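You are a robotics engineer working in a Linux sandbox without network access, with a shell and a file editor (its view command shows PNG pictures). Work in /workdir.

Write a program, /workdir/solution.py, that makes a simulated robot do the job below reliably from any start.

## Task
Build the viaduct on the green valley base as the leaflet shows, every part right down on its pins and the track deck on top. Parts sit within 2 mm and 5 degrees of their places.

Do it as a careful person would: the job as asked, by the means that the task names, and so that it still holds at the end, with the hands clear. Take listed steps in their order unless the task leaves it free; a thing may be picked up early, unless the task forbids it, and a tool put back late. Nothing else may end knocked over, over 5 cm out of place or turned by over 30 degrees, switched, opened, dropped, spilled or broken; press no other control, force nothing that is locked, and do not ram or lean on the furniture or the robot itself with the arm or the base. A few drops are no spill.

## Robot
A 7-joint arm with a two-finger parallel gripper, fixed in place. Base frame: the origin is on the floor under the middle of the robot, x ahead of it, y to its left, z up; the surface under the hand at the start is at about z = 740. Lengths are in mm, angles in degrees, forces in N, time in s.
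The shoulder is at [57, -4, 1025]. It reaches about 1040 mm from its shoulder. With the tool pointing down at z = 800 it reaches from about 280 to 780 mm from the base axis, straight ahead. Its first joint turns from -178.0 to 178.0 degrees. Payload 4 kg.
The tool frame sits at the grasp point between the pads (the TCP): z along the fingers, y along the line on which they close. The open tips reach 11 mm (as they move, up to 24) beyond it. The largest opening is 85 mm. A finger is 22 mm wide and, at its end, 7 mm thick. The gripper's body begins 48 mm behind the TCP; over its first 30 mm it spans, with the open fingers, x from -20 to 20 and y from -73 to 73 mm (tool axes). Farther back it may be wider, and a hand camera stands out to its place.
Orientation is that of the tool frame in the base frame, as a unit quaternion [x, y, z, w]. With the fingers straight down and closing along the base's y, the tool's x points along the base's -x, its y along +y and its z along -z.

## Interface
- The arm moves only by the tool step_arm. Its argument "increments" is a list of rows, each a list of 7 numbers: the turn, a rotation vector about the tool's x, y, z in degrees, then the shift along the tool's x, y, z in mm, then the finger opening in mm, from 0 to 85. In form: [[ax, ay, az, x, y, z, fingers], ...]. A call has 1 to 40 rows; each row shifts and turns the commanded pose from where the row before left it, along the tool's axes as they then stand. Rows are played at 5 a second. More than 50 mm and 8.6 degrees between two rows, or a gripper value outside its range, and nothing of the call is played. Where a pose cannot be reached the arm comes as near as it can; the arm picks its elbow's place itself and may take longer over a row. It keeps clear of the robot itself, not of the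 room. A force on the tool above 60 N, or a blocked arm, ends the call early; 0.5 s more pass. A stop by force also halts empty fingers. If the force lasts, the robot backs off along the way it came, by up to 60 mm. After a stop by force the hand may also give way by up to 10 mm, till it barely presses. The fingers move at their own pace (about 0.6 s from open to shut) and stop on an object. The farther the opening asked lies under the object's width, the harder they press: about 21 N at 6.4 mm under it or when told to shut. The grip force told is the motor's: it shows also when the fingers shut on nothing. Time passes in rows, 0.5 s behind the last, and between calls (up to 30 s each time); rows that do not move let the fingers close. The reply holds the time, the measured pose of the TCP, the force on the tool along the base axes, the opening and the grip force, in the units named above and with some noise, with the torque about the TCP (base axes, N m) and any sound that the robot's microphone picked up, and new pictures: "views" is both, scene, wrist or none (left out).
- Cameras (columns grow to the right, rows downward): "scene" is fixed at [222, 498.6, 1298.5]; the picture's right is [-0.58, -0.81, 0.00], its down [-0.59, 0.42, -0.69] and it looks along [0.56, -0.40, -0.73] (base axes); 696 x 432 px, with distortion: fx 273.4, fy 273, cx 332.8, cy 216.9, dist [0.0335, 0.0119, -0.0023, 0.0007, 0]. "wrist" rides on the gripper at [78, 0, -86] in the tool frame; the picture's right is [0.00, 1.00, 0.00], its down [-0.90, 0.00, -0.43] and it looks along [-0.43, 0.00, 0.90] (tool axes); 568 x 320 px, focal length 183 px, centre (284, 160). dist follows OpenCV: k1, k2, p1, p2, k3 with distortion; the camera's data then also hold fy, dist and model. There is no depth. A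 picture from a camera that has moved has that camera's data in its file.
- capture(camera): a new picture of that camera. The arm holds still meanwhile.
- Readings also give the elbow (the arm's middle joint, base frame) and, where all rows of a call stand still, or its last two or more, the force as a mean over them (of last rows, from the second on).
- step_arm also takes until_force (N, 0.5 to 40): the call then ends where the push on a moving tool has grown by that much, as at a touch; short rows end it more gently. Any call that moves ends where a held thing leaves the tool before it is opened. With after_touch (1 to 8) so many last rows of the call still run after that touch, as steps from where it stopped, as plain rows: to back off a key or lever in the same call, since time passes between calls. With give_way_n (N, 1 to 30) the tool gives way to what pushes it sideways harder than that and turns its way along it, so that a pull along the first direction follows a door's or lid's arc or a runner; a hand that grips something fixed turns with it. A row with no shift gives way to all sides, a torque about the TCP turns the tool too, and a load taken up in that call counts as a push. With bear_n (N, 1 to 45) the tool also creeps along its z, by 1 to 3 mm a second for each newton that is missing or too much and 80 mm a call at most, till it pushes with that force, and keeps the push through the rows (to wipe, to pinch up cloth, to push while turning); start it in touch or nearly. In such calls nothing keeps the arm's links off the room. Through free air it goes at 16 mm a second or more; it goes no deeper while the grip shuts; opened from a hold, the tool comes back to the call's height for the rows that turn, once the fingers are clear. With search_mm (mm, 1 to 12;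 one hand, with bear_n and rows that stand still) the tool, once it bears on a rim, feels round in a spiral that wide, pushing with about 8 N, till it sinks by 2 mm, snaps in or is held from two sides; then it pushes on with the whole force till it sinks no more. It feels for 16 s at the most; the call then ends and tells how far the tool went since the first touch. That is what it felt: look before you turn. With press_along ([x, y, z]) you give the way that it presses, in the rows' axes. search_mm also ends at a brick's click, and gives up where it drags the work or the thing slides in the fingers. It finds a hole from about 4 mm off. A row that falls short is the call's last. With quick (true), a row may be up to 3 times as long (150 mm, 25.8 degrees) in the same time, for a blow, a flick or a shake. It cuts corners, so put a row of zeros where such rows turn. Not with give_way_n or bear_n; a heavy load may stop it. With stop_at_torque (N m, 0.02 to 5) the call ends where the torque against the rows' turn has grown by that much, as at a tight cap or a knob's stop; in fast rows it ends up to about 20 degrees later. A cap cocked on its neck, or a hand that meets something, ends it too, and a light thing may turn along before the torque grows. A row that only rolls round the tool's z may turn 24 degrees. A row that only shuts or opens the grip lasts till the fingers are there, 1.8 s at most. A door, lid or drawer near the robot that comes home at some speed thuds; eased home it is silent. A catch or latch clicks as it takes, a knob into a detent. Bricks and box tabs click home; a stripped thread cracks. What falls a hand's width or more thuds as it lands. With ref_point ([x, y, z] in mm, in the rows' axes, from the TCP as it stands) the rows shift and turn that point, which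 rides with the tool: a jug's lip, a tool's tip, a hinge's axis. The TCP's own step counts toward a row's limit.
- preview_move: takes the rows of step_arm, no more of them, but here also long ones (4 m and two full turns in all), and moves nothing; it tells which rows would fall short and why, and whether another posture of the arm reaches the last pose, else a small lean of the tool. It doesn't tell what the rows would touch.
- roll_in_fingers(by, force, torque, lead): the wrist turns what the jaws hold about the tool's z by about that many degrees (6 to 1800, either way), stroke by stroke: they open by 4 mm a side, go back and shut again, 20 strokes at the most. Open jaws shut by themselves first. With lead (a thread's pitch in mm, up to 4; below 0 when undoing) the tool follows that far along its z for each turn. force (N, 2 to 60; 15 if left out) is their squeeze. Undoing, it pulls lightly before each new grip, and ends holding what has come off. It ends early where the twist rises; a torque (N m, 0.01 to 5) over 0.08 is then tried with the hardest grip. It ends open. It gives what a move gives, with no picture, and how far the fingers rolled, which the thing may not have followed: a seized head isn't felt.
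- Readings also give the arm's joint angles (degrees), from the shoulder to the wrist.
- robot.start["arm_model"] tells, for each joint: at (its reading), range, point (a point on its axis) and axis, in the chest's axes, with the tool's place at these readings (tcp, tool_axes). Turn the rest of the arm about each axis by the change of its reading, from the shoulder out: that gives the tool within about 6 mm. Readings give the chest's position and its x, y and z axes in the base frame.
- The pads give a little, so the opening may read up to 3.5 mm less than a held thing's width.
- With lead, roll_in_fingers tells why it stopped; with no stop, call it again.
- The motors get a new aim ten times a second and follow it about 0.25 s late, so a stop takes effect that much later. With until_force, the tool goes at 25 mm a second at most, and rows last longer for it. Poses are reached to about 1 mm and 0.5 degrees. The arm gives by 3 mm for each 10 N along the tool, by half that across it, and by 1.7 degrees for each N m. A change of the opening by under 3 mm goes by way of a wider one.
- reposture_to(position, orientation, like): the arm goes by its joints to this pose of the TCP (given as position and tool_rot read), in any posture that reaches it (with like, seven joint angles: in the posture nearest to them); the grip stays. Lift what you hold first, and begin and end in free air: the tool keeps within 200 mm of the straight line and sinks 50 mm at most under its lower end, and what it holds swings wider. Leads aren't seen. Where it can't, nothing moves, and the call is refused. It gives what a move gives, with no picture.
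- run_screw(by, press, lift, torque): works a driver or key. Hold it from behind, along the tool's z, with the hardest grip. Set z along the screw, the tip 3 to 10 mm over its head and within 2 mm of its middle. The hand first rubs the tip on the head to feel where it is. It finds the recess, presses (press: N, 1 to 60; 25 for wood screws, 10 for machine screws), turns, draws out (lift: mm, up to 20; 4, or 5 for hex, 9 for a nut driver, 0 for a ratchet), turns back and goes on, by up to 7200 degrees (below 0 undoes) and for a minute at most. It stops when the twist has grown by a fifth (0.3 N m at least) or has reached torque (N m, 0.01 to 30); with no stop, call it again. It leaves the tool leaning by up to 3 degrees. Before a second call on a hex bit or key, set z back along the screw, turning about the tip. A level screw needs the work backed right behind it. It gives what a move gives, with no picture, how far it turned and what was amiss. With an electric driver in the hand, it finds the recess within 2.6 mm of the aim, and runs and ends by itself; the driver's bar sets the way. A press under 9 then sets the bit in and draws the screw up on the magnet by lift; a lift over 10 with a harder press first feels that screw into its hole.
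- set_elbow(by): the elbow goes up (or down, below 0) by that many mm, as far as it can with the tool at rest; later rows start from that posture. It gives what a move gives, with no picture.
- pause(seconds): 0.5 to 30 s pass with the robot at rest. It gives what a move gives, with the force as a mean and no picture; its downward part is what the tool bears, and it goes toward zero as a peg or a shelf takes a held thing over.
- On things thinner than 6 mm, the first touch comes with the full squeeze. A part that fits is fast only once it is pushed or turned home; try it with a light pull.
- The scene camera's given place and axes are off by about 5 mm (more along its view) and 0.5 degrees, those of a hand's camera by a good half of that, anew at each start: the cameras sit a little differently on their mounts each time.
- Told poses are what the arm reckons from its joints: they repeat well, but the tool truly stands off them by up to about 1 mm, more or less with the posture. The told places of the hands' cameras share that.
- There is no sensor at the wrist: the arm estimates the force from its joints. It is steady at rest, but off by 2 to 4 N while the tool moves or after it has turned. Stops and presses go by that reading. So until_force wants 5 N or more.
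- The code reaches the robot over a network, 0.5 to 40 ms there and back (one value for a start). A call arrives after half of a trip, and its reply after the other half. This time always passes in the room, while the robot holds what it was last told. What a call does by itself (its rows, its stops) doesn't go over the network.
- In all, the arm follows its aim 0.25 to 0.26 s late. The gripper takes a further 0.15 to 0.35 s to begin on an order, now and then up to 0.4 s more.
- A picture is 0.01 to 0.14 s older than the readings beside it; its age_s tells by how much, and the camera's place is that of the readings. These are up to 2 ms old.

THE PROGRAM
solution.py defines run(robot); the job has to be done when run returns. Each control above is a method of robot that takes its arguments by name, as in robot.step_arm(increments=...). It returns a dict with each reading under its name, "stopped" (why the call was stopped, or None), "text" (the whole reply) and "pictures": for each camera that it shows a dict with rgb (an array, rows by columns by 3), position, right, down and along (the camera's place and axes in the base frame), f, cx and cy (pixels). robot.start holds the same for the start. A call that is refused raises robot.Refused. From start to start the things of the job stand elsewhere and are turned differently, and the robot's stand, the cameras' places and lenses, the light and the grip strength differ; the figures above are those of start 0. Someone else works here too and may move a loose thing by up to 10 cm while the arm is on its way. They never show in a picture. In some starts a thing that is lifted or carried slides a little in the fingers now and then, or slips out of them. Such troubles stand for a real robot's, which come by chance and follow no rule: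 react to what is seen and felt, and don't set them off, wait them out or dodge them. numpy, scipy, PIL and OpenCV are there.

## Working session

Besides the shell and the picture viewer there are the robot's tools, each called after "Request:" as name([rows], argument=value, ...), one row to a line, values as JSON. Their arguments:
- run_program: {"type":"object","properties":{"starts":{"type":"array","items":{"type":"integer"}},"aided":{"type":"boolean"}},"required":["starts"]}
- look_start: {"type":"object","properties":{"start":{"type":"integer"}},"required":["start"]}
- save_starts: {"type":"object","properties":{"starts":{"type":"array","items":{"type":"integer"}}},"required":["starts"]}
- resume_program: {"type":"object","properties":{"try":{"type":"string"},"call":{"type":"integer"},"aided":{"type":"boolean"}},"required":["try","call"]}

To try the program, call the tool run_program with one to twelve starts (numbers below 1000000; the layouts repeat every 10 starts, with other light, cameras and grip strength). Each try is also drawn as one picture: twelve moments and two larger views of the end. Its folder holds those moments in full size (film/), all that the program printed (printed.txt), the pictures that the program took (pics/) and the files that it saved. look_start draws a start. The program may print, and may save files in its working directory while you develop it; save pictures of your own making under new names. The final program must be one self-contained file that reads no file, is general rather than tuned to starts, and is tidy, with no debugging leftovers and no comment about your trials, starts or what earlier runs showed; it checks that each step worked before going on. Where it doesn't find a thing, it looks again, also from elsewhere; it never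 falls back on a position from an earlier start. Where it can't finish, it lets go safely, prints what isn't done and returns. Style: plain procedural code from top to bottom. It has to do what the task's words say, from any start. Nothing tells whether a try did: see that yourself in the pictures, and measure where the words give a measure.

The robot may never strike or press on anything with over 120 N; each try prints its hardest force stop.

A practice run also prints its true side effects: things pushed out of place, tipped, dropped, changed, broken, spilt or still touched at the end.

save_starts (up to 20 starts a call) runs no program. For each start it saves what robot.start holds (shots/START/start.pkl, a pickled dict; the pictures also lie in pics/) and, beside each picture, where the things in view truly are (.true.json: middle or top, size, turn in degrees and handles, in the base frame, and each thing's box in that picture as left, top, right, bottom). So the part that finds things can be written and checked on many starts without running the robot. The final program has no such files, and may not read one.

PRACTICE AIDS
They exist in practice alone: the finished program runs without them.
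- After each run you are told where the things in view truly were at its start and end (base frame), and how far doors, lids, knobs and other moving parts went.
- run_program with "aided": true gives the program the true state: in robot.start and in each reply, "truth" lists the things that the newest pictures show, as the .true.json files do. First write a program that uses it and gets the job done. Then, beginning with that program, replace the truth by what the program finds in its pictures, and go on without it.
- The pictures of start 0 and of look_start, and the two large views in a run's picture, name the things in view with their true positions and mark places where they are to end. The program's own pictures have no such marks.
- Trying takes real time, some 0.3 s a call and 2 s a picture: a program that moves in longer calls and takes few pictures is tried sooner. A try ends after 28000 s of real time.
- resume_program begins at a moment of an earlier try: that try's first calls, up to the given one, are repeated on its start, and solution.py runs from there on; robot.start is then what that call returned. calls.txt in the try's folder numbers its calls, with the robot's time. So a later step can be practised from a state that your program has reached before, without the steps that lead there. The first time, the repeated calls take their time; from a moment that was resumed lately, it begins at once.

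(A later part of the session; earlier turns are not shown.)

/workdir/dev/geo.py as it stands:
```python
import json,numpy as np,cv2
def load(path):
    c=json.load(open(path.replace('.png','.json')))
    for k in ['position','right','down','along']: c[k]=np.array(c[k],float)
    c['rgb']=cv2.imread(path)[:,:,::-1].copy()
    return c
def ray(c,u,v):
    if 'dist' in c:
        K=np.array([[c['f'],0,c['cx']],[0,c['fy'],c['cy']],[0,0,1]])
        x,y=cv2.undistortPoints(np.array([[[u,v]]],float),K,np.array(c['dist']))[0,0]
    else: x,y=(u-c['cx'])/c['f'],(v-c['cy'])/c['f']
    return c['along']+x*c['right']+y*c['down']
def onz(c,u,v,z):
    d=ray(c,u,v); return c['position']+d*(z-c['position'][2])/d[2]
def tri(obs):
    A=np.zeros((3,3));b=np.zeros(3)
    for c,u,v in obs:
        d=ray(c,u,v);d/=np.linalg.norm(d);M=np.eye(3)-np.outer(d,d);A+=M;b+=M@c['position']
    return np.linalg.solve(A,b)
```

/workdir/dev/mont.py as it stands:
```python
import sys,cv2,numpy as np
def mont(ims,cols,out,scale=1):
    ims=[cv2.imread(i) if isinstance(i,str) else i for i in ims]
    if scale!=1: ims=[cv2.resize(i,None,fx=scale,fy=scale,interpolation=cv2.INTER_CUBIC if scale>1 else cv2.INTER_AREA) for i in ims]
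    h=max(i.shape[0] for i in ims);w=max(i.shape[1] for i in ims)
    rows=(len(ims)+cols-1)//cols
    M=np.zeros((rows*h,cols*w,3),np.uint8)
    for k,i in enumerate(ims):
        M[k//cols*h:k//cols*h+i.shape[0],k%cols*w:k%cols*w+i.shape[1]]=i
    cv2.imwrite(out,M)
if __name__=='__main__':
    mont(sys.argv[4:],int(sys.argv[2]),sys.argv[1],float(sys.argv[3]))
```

Request:
run_program(starts=[0])

```text
start 0: the program ran to its end; ended at 220 s after 123 calls; force stops 0; side effects: none; picture: runs/005_start0/film.png
truly, at the start (base frame, mm): stone abutment middle [608.0, -347.0, 771.0], turned 78.0 degrees; stone abutment middle [449.0, 127.0, 771.0], turned 11.0 degrees; pier footing middle [418.0, -9.0, 751.0], turned -155.0 degrees; short stone pier middle [540.0, -313.0, 763.0], turned -162.0 degrees; pier cap middle [437.0, 64.0, 748.0], turned -19.0 degrees; pier footing middle [491.0, 247.0, 751.0], turned 87.0 degrees; tall stone pier middle [664.0, -215.0, 775.0], turned 65.0 degrees; pier cap middle [642.0, -42.0, 748.0], turned -87.0 degrees; pier footing middle [691.0, 41.0, 751.0], turned 82.0 degrees; medium stone pier middle [688.0, -117.0, 769.0], turned -159.0 degrees; pier cap middle [591.0, -92.0, 748.0], turned 100.0 degrees; girder span middle [713.0, 231.0, 748.0], turned 14.0 degrees; girder span middle [588.0, 90.0, 748.0], turned -96.0 degrees; girder span middle [438.0, -189.0, 748.0], turned 24.0 degrees; girder span middle [421.0, -110.0, 748.0], turned -158.0 degrees; track deck middle [535.0, -56.0, 748.0], turned -91.0 degrees
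truly, at the end (base frame, mm): stone abutment middle [608.0, -347.0, 771.0], turned 78.0 degrees; stone abutment middle [770.0, 133.0, 831.0], turned 90.0 degrees; pier footing middle [770.0, -57.0, 763.0], turned -90.0 degrees; short stone pier middle [540.0, -313.0, 763.0], turned -162.0 degrees; pier cap middle [437.0, 65.0, 748.0], turned -19.0 degrees; pier footing middle [491.0, 247.0, 751.0], turned 87.0 degrees; tall stone pier middle [664.0, -215.0, 775.0], turned 65.0 degrees; pier cap middle [642.0, -42.0, 748.0], turned -87.0 degrees; pier footing middle [691.0, 41.0, 751.0], turned 82.0 degrees; medium stone pier middle [688.0, -117.0, 769.0], turned -159.0 degrees; pier cap middle [591.0, -92.0, 748.0], turned 100.0 degrees; girder span middle [713.0, 231.0, 748.0], turned 14.0 degrees; girder span middle [588.0, 90.0, 748.0], turned -96.0 degrees; girder span middle [438.0, -189.0, 748.0], turned 24.0 degrees; girder span middle [421.0, -110.0, 748.0], turned -158.0 degrees; track deck middle [534.0, -56.0, 748.0], turned -91.0 degrees
```

```bash
cd /workdir; python3 - <<'E'
import re
for l in open('runs/005_start0/printed.txt'):
    l=re.sub(r'\s+',' ',l)
    if 'None' not in l or 'mean' in l or '{}' not in l: print(re.sub(r' \[(-?\d+, ){6}-?\d+\]','',l)[:230])
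E
ls runs/005_start0/pics/*scene.png
```

```text
3 [350. 60. 758.] [0. 0. 0.] err [ 0.7 -0.8 5.9] [0. 0.1 0.1] stopped in row 5: the force on the tool changed by as much as was asked; the commanded pose now lies on the row's line, as far along as the tool got [-1.7, -0.2, 2.8] 2
4 [350.7 59.2 763.9] [0. 0. 0.] err [-0.1 -0.1 0. ] [0. 0.1 0. ] None [-2.5, 0.0, 2.6] 26.6 0.0 9.4 {'mean force': [-2.26, 0.0, 2.66]} 
5 [350. 60. 772.] [0. 0. 0.] err [-0.3 0.4 -0.2] [0. 0.1 0. ] None [-0.3, 0.5, 0.9] 60.7 0.0 10.7 {'mean force': [-0.53, 0.47, 0.85]} 
6 [350. 60. 750.] [0. 0. 0.] err [-0.3 0.9 8.8] [0. 0.1 0.1] stopped in row 9: the force on the tool changed by as much as was asked; the commanded pose now lies on the row's line, as far along as the tool got [-1.3, 0.2, 1.3] 60.
7 [349.7 60.9 758.8] [0. 0. 0.] err [ 0. -0.1 0.1] [0. 0.1 0.1] None [-1.5, -0.3, 0.9] 60.7 0.1 14.0 {'mean force': [-1.55, -0.01, 0.93]} 
8 [350. 60. 800.] [0. 0. 0.] err [-0.1 -0.5 -0.2] [0. 0.1 0.1] None [-1.1, -0.3, -1.1] 85.1 0.1 15.4 {'mean force': [-0.7, -0.05, 0.18]} 
13 [416.4 -4.5 767.9] [-66. 20. 0.] err [-0.2 -0.9 0.2] [-0.1 0.1 0. ] None [0.7, -0.5, 1.1] 25.9 21.1 23.7 {'mean force': [1.07, -0.24, 0.92]} 
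22 [764.7 -57.8 791.9] [ 0. 20. 0.] err [-0.6 -0.4 -0.1] [-0.2 0.1 0.2] None [-0.8, -0.7, 0.3] 25.9 21.1 48.1 {'mean force': [-0.91, 0.05, -0.32]} 
24 [764.7 -57.8 775.9] [ 0. 20. 0.] err [ 0. -0.9 4.3] [-0.2 0.2 0.2] None [-3.1, 0.0, 5.5] 25.9 20.7 51.3 {'mean force': [-3.12, 0.07, 5.76]} 
26 [765.7 -57.8 791.9] [ 0. 20. 0.] err [-0.7 -1.6 0.4] [-0.2 0.1 0.2] None [-0.4, 0.6, 0.3] 25.9 20.3 53.7 {'mean force': [-0.72, 1.2, -0.17]} 
28 [765.7 -57.8 775.9] [ 0. 20. 0.] err [-0.8 -1. 4.2] [-0.2 0. 0.2] None [-2.7, -0.3, 6.1] 25.9 21.0 57.0 {'mean force': [-2.75, -0.31, 6.0]} 
30 [763.7 -57.8 791.9] [ 0. 20. 0.] err [-0.3 -1.5 0.7] [-0.2 0.1 0.2] None [0.2, 1.1, 0.3] 25.9 21.4 59.4 {'mean force': [0.3, 0.81, -0.21]} 
32 [763.7 -57.8 775.9] [ 0. 20. 0.] err [ 0.7 -1. 4.7] [-0.2 0.3 0.2] None [0.3, -0.4, 3.8] 25.9 21.1 62.6 {'mean force': [0.23, -0.43, 4.0]} 
34 [764.7 -56.8 791.9] [ 0. 20. 0.] err [-0.6 -0.4 -0. ] [-0.1 0.1 0.1] None [1.0, -1.7, -1.2] 25.9 20.1 65.1 {'mean force': [0.68, -1.65, -1.72]} 
36 [764.7 -56.8 775.9] [ 0. 20. 0.] err [ 0. -1.6 4.2] [-0.2 0.2 0.1] None [-2.7, -0.9, 3.5] 25.9 20.5 68.3 {'mean force': [-2.76, -1.09, 3.76]} 
38 [764.7 -58.8 791.9] [ 0. 20. 0.] err [-0.3 -0.9 0.7] [-0.2 0. 0.2] None [-0.6, 0.9, -0.9] 25.9 20.7 70.7 {'mean force': [-0.61, 0.69, -0.79]} 
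40 [764.7 -58.8 775.9] [ 0. 20. 0.] err [-0.3 -0.1 4.2] [-0.1 0. 0.1] None [-1.1, 0.2, 6.1] 25.9 21.0 74.0 {'mean force': [-0.97, 0.2, 6.0]} 
42 [764.7 -55.8 791.9] [ 0. 20. 0.] err [-0.2 -1.2 0.1] [-0.2 0.1 0.2] None [-0.2, 0.6, 0.5] 25.9 20.6 76.4 {'mean force': [-0.2, 0.21, 0.02]} 
43 [764.7 -55.8 775.9] [ 0. 20. 0.] err [ 0.1 -2.6 4.2] [-0.2 0.1 0.1] stopped in row 8: the force on the tool changed by as much as was asked; the commanded pose now lies on the row's line, as far along as the tool got [-1.8, -1.
44 [764.8 -58.4 780.1] [ 0. 20. 0.] err [0. 0. 0.1] [-0.4 0. 0.1] None [-0.8, -3.2, 2.4] 25.9 21.1 79.9 {'mean force': [-1.19, -2.51, 2.11]} 
46 [764.7 -59.8 791.9] [ 0. 20. 0.] err [-0.3 1.4 -0. ] [-0.2 0. 0.2] None [-0.4, -0.4, 1.1] 25.9 21.0 82.4 {'mean force': [0.05, -0.67, -0.22]} 
48 [764.7 -59.8 775.9] [ 0. 20. 0.] err [-0.3 1.2 4.2] [-0.2 0. 0.1] None [-1.5, -0.4, 5.1] 25.9 21.2 85.6 {'mean force': [-1.58, -0.18, 5.33]} 
50 [766.7 -57.8 791.9] [ 0. 20. 0.] err [-0.8 0.9 0.6] [-0.1 0. 0.1] None [0.5, -0.9, -1.7] 25.9 20.6 88.0 {'mean force': [0.88, -0.67, -1.7]} 
51 [766.7 -57.8 775.9] [ 0. 20. 0.] err [ 0.1 1.7 12.3] [-0.2 0. 0.1] stopped in row 6: the force on the tool changed by as much as was asked; the commanded pose now lies on the row's line, as far along as the tool got [-0.2, -0.2
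52 [766.8 -56.1 788.2] [ 0. 20. 0.] err [-0.1 -0.1 0. ] [-0.3 0. 0.2] None [-0.4, -0.7, -0.2] 25.9 21.1 90.9 {'mean force': [-0.46, -0.21, -0.2]} 
54 [762.7 -57.8 791.9] [ 0. 20. 0.] err [-0.6 -0.4 -0.4] [-0.2 0. 0.2] None [0.3, 2.2, 0.1] 25.9 20.9 93.4 {'mean force': [0.53, 1.06, 0.03]} 
56 [762.7 -57.8 775.9] [ 0. 20. 0.] err [ 1.5 -0.5 4.5] [-0.3 0.4 0.2] None [0.7, -2.9, 5.6] 25.9 20.9 96.6 {'mean force': [0.77, -2.8, 5.5]} 
58 [764.7 -54.8 791.9] [ 0. 20. 0.] err [-1. 0.1 -0.3] [-0.2 0. 0.2] None [-1.8, -1.3, -1.0] 25.9 20.9 99.0 {'mean force': [-1.23, -1.25, -0.46]} 
59 [764.7 -54.8 775.9] [ 0. 20. 0.] err [ 0.1 0.4 12.4] [-0.2 0. 0.1] stopped in row 7: the force on the tool changed by as much as was asked; the commanded pose now lies on the row's line, as far along as the tool got [0.8, 0.0, 
60 [764.8 -54.4 788.3] [ 0. 20. 0.] err [-0.8 -0.3 0.1] [-0.2 0. 0.1] None [0.8, -1.0, 0.3] 25.9 20.4 102.0 {'mean force': [0.58, -0.38, 0.93]} 
62 [764.7 -57.8 791.9] [ 0. 20. 0.] err [-0.8 -0.7 -0.3] [-0.2 0. 0.2] None [2.2, -0.6, -0.6] 25.9 20.8 104.4 {'mean force': [1.89, -0.18, 0.41]} 
64 [764.7 -57.8 775.9] [ 0. 20. 0.] err [-0.2 -0.7 4.4] [-0.2 0.1 0.1] None [-2.3, -0.5, 5.5] 25.9 21.2 107.6 {'mean force': [-2.51, -0.58, 5.46]} 
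67 [764.7 -57.8 773.9] [ 0. 20. 0.] err [-0.4 -0.6 6.1] [-0.2 0.1 0.1] None [-4.1, -2.7, 4.5] 25.9 21.1 112.1 {'mean force': [-4.24, -2.7, 4.57]} 
68 [764.7 -57.8 773.9] [ 0. 20. 0.] err [-0.4 -0.6 6.2] [-0.2 0. 0.1] None [-1.7, -2.4, -0.2] 45.1 0.1 114.5 {'mean force': [-1.9, -1.98, -1.2]} 
71 [600. 0. 900.] [ 0. 20. 0.] err [-1.3 -0.5 -0.8] [-0.3 0. 0.2] None [-0.8, -0.7, -1.9] 45.1 0.1 118.3 {'mean force': [-0.53, -1.1, -2.35]} 
75 [449.3 131.9 790.9] [-79. 20. 0.] err [-0.6 -0.2 -1.4] [ 0.1 0.3 -0.2] None [-0.9, 0.7, -1.7] 40.0 20.7 125.3 {'mean force': [-1.0, 0.37, -1.79]} 
79 [ 290. 430. 1210.] [125. 125. 0.] err [-0.6 0.3 -1.2] [ 0.1 0.3 -0.2] None [-2.7, -0.4, -2.1] 40.0 21.2 136.4 {'the upper arm leant on something, up to 6 N': ''} 
84 [764.7 132.2 862.9] [ 0. 20. 0.] err [-1.3 -0.5 -0.7] [-0.1 0.1 0.1] None [-1.3, -2.0, -1.2] 40.0 21.0 150.0 {'mean force': [-0.86, -1.12, -1.96]} 
86 [764.7 132.2 846.9] [ 0. 20. 0.] err [-0.3 -0.5 3. ] [-0. 0.4 0.2] None [-1.2, -0.4, 3.3] 40.0 20.6 153.2 {'mean force': [-1.41, -0.12, 3.22]} 
87 [764.7 132.2 846.9] [ 0. 20. 0.] err [-0.3 -0.6 3. ] [-0. 0.4 0.2] None [-0.9, 1.2, -0.3] 60.3 0.0 155.6 {'mean force': [-1.07, 0.79, -0.23]} 
94 [ 421.8 -110.3 765.6] [22. 0. 0.] err [-1.4 0.4 -0.9] [-0.1 -0.1 0.1] None [0.9, 1.2, -0.3] 23.3 20.8 165.7 {'mean force': [0.9, 1.9, -0.07]} 
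103 [ 421.8 -110.3 763.6] [22. 0. 0.] err [-1.2 -0.3 1.2] [0. 0. 0.1] None [0.2, -0.9, 4.9] 23.3 20.3 185.0 {'mean force': [0.47, -1.51, 4.82]} 
104 [ 421.8 -110.3 763.6] [22. 0. 0.] err [-1. 0. -0.4] [0. 0. 0.1] None [0.9, -2.2, 0.5] 50.0 0.0 186.9 {'mean force': [1.11, -1.55, 1.73]} 
106 [ 421.8 -110.3 900. ] [22. 0. 0.] err [-1.7 0.6 -0.4] [0. 0. 0.1] None [0.4, -0.6, 0.7] 50.0 0.1 189.3 {'mean force': [0.03, -0.45, 0.83]} 
110 [535.2 -57. 768.6] [89. 0. 0.] err [-1.4 0.7 -0.4] [-0.3 0. 0.1] None [0.5, -0.5, 2.7] 29.2 21.2 196.4 {'mean force': [0.37, -0.72, 2.03]} 
120 [535.2 -57. 766.6] [89. 0. 0.] err [-1.2 0.2 1.9] [-0.2 0. 0.1] stopped in row 9: the force on the tool changed by as much as was asked; the commanded pose now lies on the row's line, as far along as the tool got [-1.1, -2.3, 
121 [534. -56.8 768.5] [89. 0. 0.] err [ 0.1 -0.1 0. ] [-0.2 0. 0.1] None [-1.7, -2.6, 1.2] 29.2 20.8 216.3 {'mean force': [-1.65, -2.46, 1.76]} 
122 [534. -56.8 768.5] [89. 0. 0.] err [ 0. -0.1 0. ] [-0.2 0. 0.1] None [-0.5, -2.8, 0.3] 50.3 0.1 218.2 {'mean force': [-1.03, -2.86, 0.57]} 
 
runs/005_start0/pics/000_scene.png
runs/005_start0/pics/021_scene.png
runs/005_start0/pics/022_scene.png
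runs/005_start0/pics/099_scene.png
runs/005_start0/pics/100_scene.png
runs/005_start0/pics/121_scene.png
runs/005_start0/pics/122_scene.png
runs/005_start0/pics/140_scene.png
runs/005_start0/pics/141_scene.png
```

```bash
cd /workdir/dev; python3 -c "
import pickle,numpy as np,cv2
from mont import mont
L=pickle.load(open('../runs/005_start0/log.pkl','rb'))
o=[]
for r in L[1:]:
    if 'scene' in r.get('pictures',{}):
        c=r['pictures']['scene'];d=np.array(r['position'])-c['position'];u=d@c['right']/(d@c['along'])*c['f']+c['cx'];v=d@c['down']/(d@c['along'])*c['f']+c['cy']
        h=70 if len(o)<4 else 110 if len(o)<6 else 220
        im=cv2.resize(cv2.getRectSubPix(c['rgb'][:,:,::-1].copy(),(2*h,int(1.6*h)),(u,v)),(400,320),interpolation=cv2.INTER_CUBIC);o.append((255*(im/255*1.3).clip(0,1)**.6).astype('u1'))
for i in (13,22,51,64,75,84,94,110): o.append(L[i]['pictures']['wrist']['rgb'][:,84:484,::-1])
mont(o,4,'../tmp/a.png')
print(L[23]['text']);print(L[66]['text'])
for i in (42,43,44,45,46,47):
    r=L[i];print(r['position'],r['tool_rot'],r.get('pictures',{}).get('wrist',{}).get('position'))
"
```

```text
Traceback (most recent call last):
  File "<string>", line 11, in <module>
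    for i in (13,22,51,64,75,84,94,110): o.append(L[i]['pictures']['wrist']['rgb'][:,84:484,::-1])
                                                  ~~~~~~~~~~~~~~~~^^^^^^^^^
KeyError: 'wrist'
```

View /workdir/tmp/a.png

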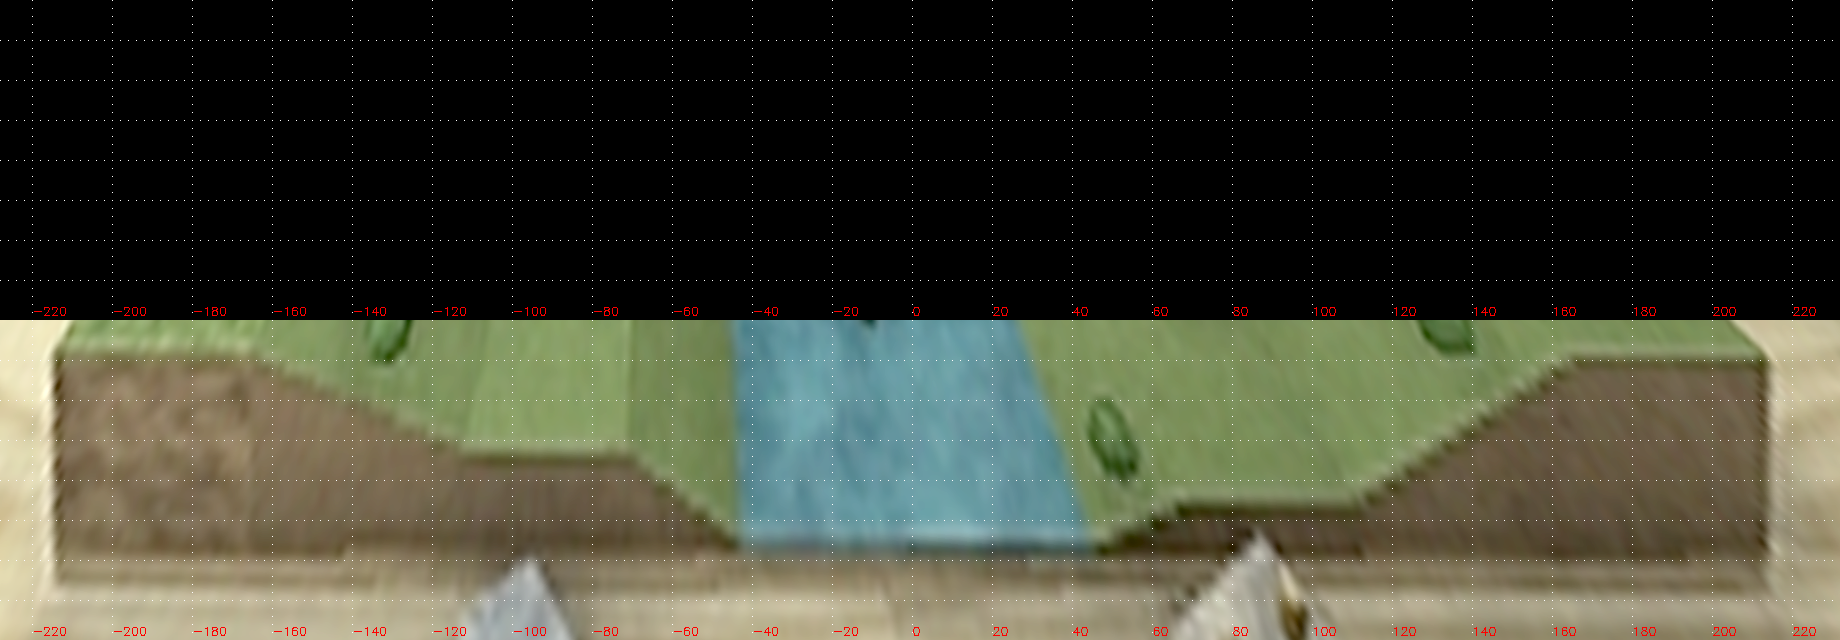

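```bash
cd /workdir/dev; rm ../tmp/a.png; python3 -c "
import pickle,numpy as np,cv2
from mont import mont
L=pickle.load(open('../runs/005_start0/log.pkl','rb'))
o=[]
for r in L[1:]:
    if 'scene' in r.get('pictures',{}):
        c=r['pictures']['scene'];d=np.array(r['position'])-c['position'];u=d@c['right']/(d@c['along'])*c['f']+c['cx'];v=d@c['down']/(d@c['along'])*c['f']+c['cy']
        h=70 if len(o)<4 else 110 if len(o)<6 else 220
        im=cv2.resize(cv2.getRectSubPix(c['rgb'][:,:,::-1].copy(),(2*h,int(1.6*h)),(u,v)),(400,320),interpolation=cv2.INTER_CUBIC);o.append((255*(im/255*1.3).clip(0,1)**.6).astype('u1'))
for i in (13,21,52,64,75,84,94,110): o.append(L[i]['pictures']['wrist']['rgb'][:,84:484,::-1])
mont(o,4,'../tmp/a.png')
print(L[23]['text'][-330:]);print(L[66]['text'][-200:])
for i in (23,24,42,43,44,45,46,47,48,66,67,68):
    r=L[i];print(r['position'],r['tool_rot'],r['contact_force'],r.get('pictures',{}).get('wrist',{}).get('position'))
"
```

```text
0.1, 5.9]
torque: [-0.11, 0.09, 0.0]
gripper_width: 25.9
grip_force: 21.3
joint angles: [-16.9, 58.8, -23.6, 70.0, 30.6, 36.2, -14.7]
elbow: [402.0, -110.0, 1245.2]
joints allow a turn about the tool's z of: [220.0, -210.0]
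chest position: [-0.1, 0.1, 1024.9]
chest axes: [[1.0, 0.0, 0.0002], [0.0, 1.0, 0.0], [-0.0002, 0.0, 1.0]]
.0]
elbow: [402.0, -106.1, 1246.0]
joints allow a turn about the tool's z of: [220.0, -210.0]
chest position: [-0.1, 0.1, 1024.9]
chest axes: [[1.0, 0.0, 0.0002], [0.0, 1.0, 0.0], [-0.0002, 0.0, 1.0]]
[764.7, -58.7, 780.2] [0.984, -0.002, 0.175, 0.001] [-3.1, -0.1, 5.9] None
[764.7, -58.7, 780.2] [0.984, -0.002, 0.175, 0.001] [-3.1, 0.0, 5.5] [808.8 -58.6 887.8]
[764.5, -57.0, 792.0] [0.985, -0.002, 0.175, 0.001] [-0.2, 0.6, 0.5] None
[764.8, -58.4, 780.1] [0.985, -0.001, 0.175, 0.002] [-1.8, -1.4, 1.6] None
[764.8, -58.4, 780.2] [0.985, -0.001, 0.174, 0.003] [-0.8, -3.2, 2.4] [808.5 -57.8 887.6]
[764.5, -56.6, 792.0] [0.985, -0.002, 0.174, 0.001] [-0.4, -0.3, -1.2] None
[764.4, -58.4, 791.9] [0.985, -0.002, 0.174, 0.001] [-0.4, -0.4, 1.1] None
[764.4, -58.6, 780.1] [0.985, -0.001, 0.174, 0.002] [-1.4, 0.1, 5.2] None
[764.4, -58.6, 780.1] [0.985, -0.001, 0.174, 0.002] [-1.5, -0.4, 5.1] [808.7 -58.5 887.6]
[764.3, -58.4, 780.0] [0.985, -0.001, 0.175, 0.002] [-4.4, -2.4, 4.5] None
[764.3, -58.4, 780.0] [0.985, -0.001, 0.175, 0.002] [-4.1, -2.7, 4.5] [808.3 -58.1 887.2]
[764.3, -58.4, 780.1] [0.985, -0.001, 0.174, 0.002] [-1.7, -2.4, -0.2] [808.5 -58.2 887.2]
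```

View /workdir/tmp/a.png

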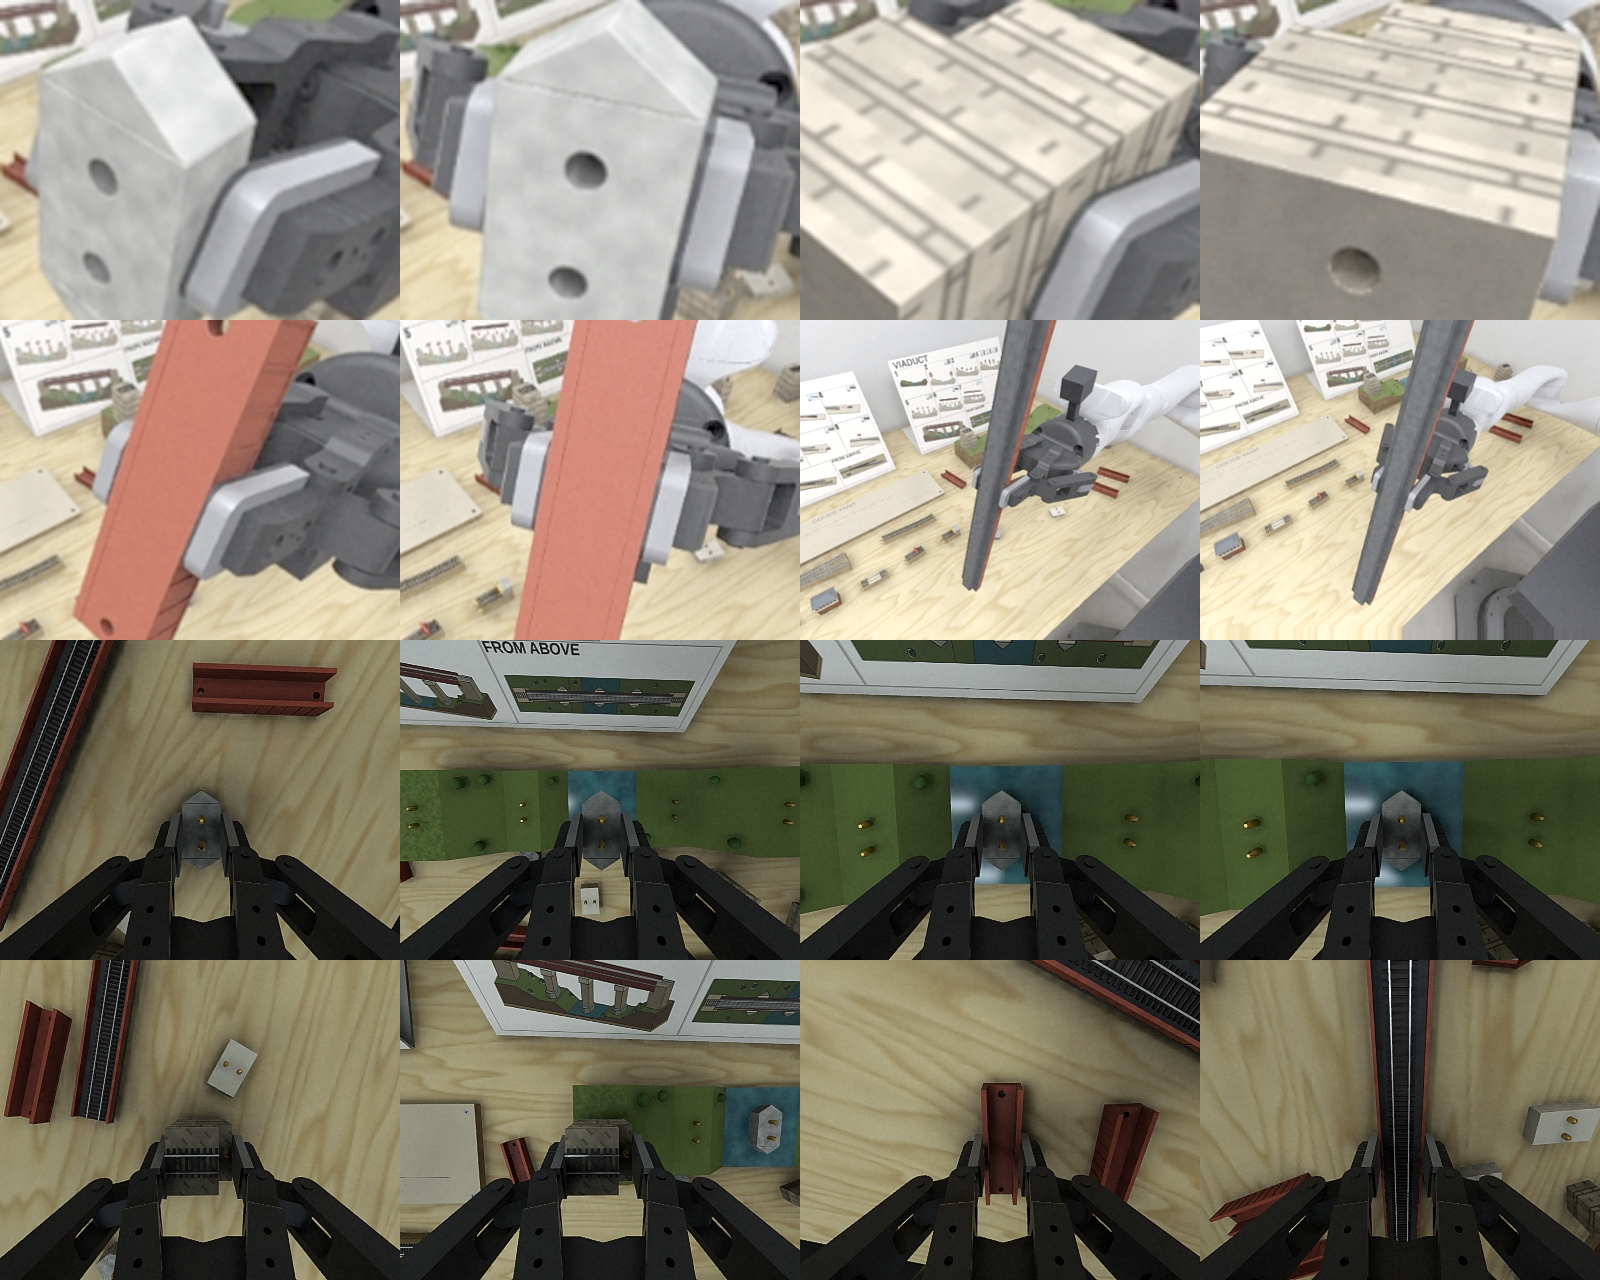

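```bash
cd /workdir/dev; cat > hand0.py <<'E'
import pickle,numpy as np,cv2
from scipy.spatial.transform import Rotation as Rot
from mont import mont
from geo import *
def pj(c,P):
    d=P-c['position'];q=np.stack([d@c['right'],d@c['down'],d@c['along']],-1)
    K=np.array([[c['f'],0,c['cx']],[0,c['fy'],c['cy']],[0,0,1]])
    return cv2.projectPoints(q.reshape(-1,3),np.zeros(3),np.zeros(3),K,np.array(c['dist'],float))[0].reshape(*P.shape[:-1],2).astype('f')
L=[pickle.load(open(f'../shots/{s}/start.pkl','rb')) for s in range(20)]+[r for r in pickle.load(open('../runs/005_start0/log.pkl','rb')) if 'scene' in r.get('pictures',{})]
o=[]
for ax,n in ((1,2),(0,2)):
    sc=[]
    for r in L:
        R=Rot.from_quat(r['tool_rot']).as_matrix();e=(r['pictures']['scene']['position']-r['position'])@R-[0,0,-100];sc.append(abs(e[ax])/np.linalg.norm(e)-np.linalg.norm(e)/4000)
    for i in np.argsort(sc)[::-1][:n]:
        r=L[i];R=Rot.from_quat(r['tool_rot']).as_matrix();c=r['pictures']['scene'];print(i,((c['position']-r['position'])@R).round())
        A,Zz=np.meshgrid(np.arange(-130,130,.6),np.arange(-380,40,.6));P=np.stack([A*(ax==1),A*(ax==0),Zz],-1)
        u=pj(c,P@R.T+r['position']);im=cv2.remap(c['rgb'][:,:,::-1],u[...,0],u[...,1],cv2.INTER_CUBIC);im=(255*(im/255*1.2).clip(0,1)**.7).astype('u1')
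        for k in range(-350,40,50): im[int((k+380)/.6),::4]=(0,0,255);cv2.putText(im,str(k),(0,int((k+380)/.6)),0,.4,(0,0,255))
        for k in range(-100,101,50): im[::4,int((k+130)/.6)]=(0,0,255)
        o.append(im)
mont(o,4,'../tmp/a.png')
s0,s10,s7,s4=[L[i]['pictures']['scene'] for i in (0,10,7,4)]
for c,pts in ((s0,[(239,78),(362,52),(277,181),(377,137)]),(s7,[((836-626)/.9,(921-778)/.9),((942-626)/.9,(897-778)/.9),((866-626)/.9,(1012-778)/.9),((961-626)/.9,(963-778)/.9)])):
    b=onz(c,*pts[2],740);b2=onz(c,*pts[3],740);d=ray(c,*pts[0]);t=c['position']+d*(b[1]-c['position'][1])/d[1];print(b.round(),b2.round(),t.round())
b=onz(s0,246,193,740);d=ray(s0,202,90);print(b.round(),(s0['position']+d*(b[1]-s0['position'][1])/d[1]).round())
E
python3 hand0.py
```

```text
6 [  40.  518. -205.]
2 [ 108.  690. -273.]
17 [ 311.  221. -228.]
5 [ 343.  263. -187.]
[886. 246. 740.] [ 901. -193.  740.] [1019.  246. 1009.]
[874. 179. 740.] [ 897. -290.  740.] [ 985.  179. 1012.]
[889. 350. 740.] [1013.  350. 1002.]
```

View /workdir/tmp/a.png

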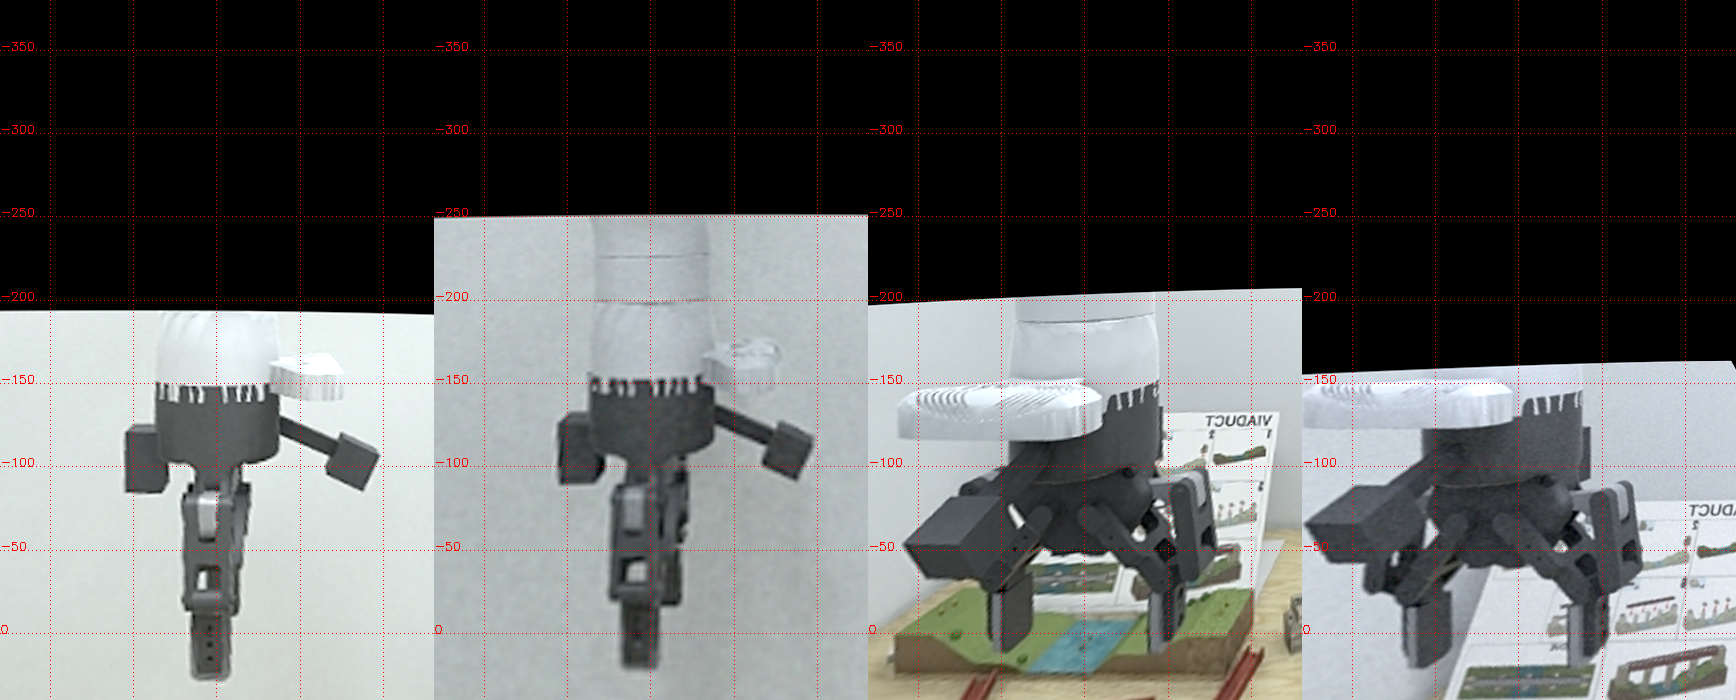

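```bash
cd /workdir/dev; cat > col0.py <<'E'
import pickle,json,numpy as np,cv2
from scipy.spatial.transform import Rotation as Rot
np.set_printoptions(precision=2,suppress=True,linewidth=170)
def lc(rgb):
    L=np.log(rgb.astype('f')+3);return np.stack([L.mean(-1),L[...,0]-L[...,1],L[...,1]-L[...,2]],-1)
acc={}
for s in range(20):
    d=pickle.load(open(f'../shots/{s}/start.pkl','rb'));c=d['pictures']['wrist'];F=lc(cv2.GaussianBlur(c['rgb'],(0,0),.8))
    w=(F[...,2]>.15)&(F[...,1]>-.05)&(F[...,0]>4.3);wd=np.median(F[w],0)
    g=(F[...,1]-wd[1]<-.25)&(F[...,2]-wd[2]>0);b=(F[...,1]-wd[1]<-.35)&(F[...,2]-wd[2]<-.3)&(F[...,0]>3.5)
    print(s,wd,np.percentile(F[w][:,2],[2,98])-wd[2],np.median(F[g],0)-wd,np.median(F[b],0)-wd if b.any() else '',(c['rgb'].max(2)>250).mean().round(3))
    for t in json.load(open(f'../shots/{s}/pics/000_wrist.true.json'))['things']:
        if 'box' not in t: continue
        P=(np.random.rand(200,3)-.5)*.55*t['size']@Rot.from_euler('z',t['yaw'],degrees=True).as_matrix().T+t['centre']-c['position']
        u=(P@c['right']/(P@c['along'])*c['f']+c['cx']).round().astype(int);v=(P@c['down']/(P@c['along'])*c['f']+c['cy']).round().astype(int)
        if u.min()<0 or u.max()>567 or v.min()<0 or v.max()>180: continue
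        acc.setdefault(t['name'].split()[-1],[]).append(np.median(F[v,u],0)-wd)
for k,v in acc.items(): print(k,len(v),*np.percentile(v,[3,50,97],axis=0))
def fk(q):
    R=np.eye(3);p=np.array([60,0,1024.8])
    for a,ax,l in zip(q,[(0,0,1),(0,1,0),(0,0,-1),(0,1,0),(0,0,-1),(0,1,0),(0,0,-1)],[0,0,420.8,0,314.4,0,309.5]):
        R=R@Rot.from_rotvec(np.radians(a)*np.array(ax)).as_matrix();p=p+R[:,2]*l
    return p,R
L=pickle.load(open('../runs/005_start0/log.pkl','rb'))
for r in L[::20]:
    p,R=fk(r['joint angles']);Rt=Rot.from_quat(r['tool_rot']).as_matrix();print(p-r['position'],Rot.from_matrix(R.T@Rt).as_rotvec(degrees=True),np.linalg.norm(r['position']-309.5*Rt[:,2]-[60,0,1024.8]),np.linalg.norm(p-309.5*R[:,2]-[60,0,1024.8]))
def T(s): return sorted({(t['name'],*t['centre'][:2],t['yaw']) for cam in ['scene','wrist'] for t in json.load(open(f'../shots/{s}/pics/000_{cam}.true.json'))['things']})
for s in range(10):
    print(s,[(a,b) for a,b in zip(T(s),T(s+10)) if abs(np.subtract(a[1:],b[1:])).max()>2][:3])
E
python3 col0.py
```

```text
0 [4.99 0.06 0.27] [-0.06  0.07] [-0.79 -0.26  0.34] [-0.68 -0.59 -0.34] 0.0
1 [5.02 0.08 0.25] [-0.07  0.07] [-0.68 -0.26  0.34] [-0.52 -0.61 -0.33] 0.0
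2 [4.84 0.07 0.27] [-0.08  0.06] [-0.66 -0.26  0.34] [-0.54 -0.57 -0.34] 0.0
3 [5.03 0.06 0.29] [-0.1   0.07] [-0.68 -0.26  0.34] [-0.52 -0.59 -0.33] 0.0
4 [4.91 0.08 0.28] [-0.09  0.06] [-0.82 -0.26  0.34] [-0.75 -0.5  -0.33] 0.0
5 [4.77 0.07 0.24] [-0.05  0.06] [-0.82 -0.26  0.35] [-0.7  -0.59 -0.35] 0.0
6 [4.86 0.09 0.3 ] [-0.15  0.07] [-0.76 -0.26  0.36] [-0.67 -0.6  -0.34] 0.0
7 [4.84 0.15 0.29] [-0.14  0.05] [-0.74 -0.26  0.35] [-0.65 -0.56 -0.34] 0.0
8 [5.02 0.11 0.31] [-0.15  0.06] [-0.7  -0.26  0.35] [-0.54 -0.54 -0.32] 0.0
9 [4.87 0.07 0.29] [-0.09  0.06] [-0.75 -0.26  0.35] [-0.6  -0.59 -0.34] 0.0
10 [5.   0.07 0.26] [-0.06  0.07] [-0.75 -0.26  0.34] [-0.62 -0.57 -0.34] 0.0
11 [5.07 0.04 0.22] [-0.05  0.06] [-0.76 -0.26  0.34] [-0.66 -0.56 -0.33] 0.0
12 [4.99 0.04 0.24] [-0.06  0.07] [-0.72 -0.26  0.35] [-0.56 -0.59 -0.33] 0.0
13 [5.08 0.09 0.28] [-0.11  0.07] [-0.75 -0.26  0.34] [-0.62 -0.58 -0.33] 0.001
14 [4.99 0.08 0.26] [-0.07  0.06] [-0.77 -0.26  0.34] [-0.64 -0.59 -0.34] 0.0
15 [5.02 0.02 0.23] [-0.05  0.06] [-0.76 -0.26  0.33] [-0.59 -0.6  -0.34] 0.0
16 [4.81 0.08 0.32] [-0.15  0.06] [-0.75 -0.26  0.35] [-0.57 -0.56 -0.34] 0.0
17 [5.1  0.09 0.27] [-0.09  0.07] [-0.75 -0.26  0.33]  0.0
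18 [5.08 0.08 0.23] [-0.05  0.06] [-0.78 -0.26  0.35] [-0.67 -0.59 -0.33] 0.0
19 [5.12 0.13 0.32] [-0.16  0.07] [-0.67 -0.25  0.34] [-0.5  -0.55 -0.32] 0.004
abutment 21 [-0.86 -0.08 -0.2 ] [-0.53 -0.03 -0.12] [-0.26  0.   -0.04]
footing 28 [-0.23 -0.11 -0.25] [-0.09 -0.1  -0.24] [ 0.   -0.09 -0.24]
pier 32 [-0.79 -0.03 -0.13] [-0.47 -0.02 -0.1 ] [-0.23  0.   -0.06]
cap 32 [ 0.01 -0.08 -0.21] [ 0.15 -0.07 -0.2 ] [ 0.25 -0.07 -0.19]
span 51 [-1.36  0.44 -0.18] [-1.08  0.57 -0.1 ] [-0.71  0.67 -0.01]
deck 16 [-1.26 -0.1  -0.29] [-1.02 -0.08 -0.27] [-0.65  0.05 -0.25]
[12.7  -1.16 -4.33] [   0.16   -0.05 -179.98] 515.1534285817044 521.752451346379
[ 4.65 -1.97 -3.95] [  0.13   0.01 179.97] 514.4137707180004 517.3091370759422
[ 2.53 -1.19 -4.62] [  0.09  -0.04 179.97] 602.948126893381 604.9661992392674
[ 2.7  -1.47 -4.14] [  0.08   0.03 179.93] 602.7984200697354 604.9661992392672
[14.7   0.45 -6.18] [  -0.01   -0.09 -179.97] 385.11443227311054 393.14344479721717
[ 6.71 -4.37 -3.43] [   0.07   -0.06 -179.91] 418.5294493819999 424.0331038233114
[ 6.06 -1.31 -7.46] [   0.1    -0.02 -179.88] 479.480950707 484.7512561171261
0 []
1 []
2 []
3 []
4 []
5 []
6 []
7 [(('girder span', 412.0, -211.0, 17.0), ('concrete buffer stop', 544.0, 398.0, -2.0)), (('girder span', 662.0, 99.0, -102.0), ('girder span', 412.0, -211.0, 17.0)), (('girder span', 676.0, -82.0, 156.0), ('girder span', 662.0, 99.0, -102.0))]
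8 []
9 []
```

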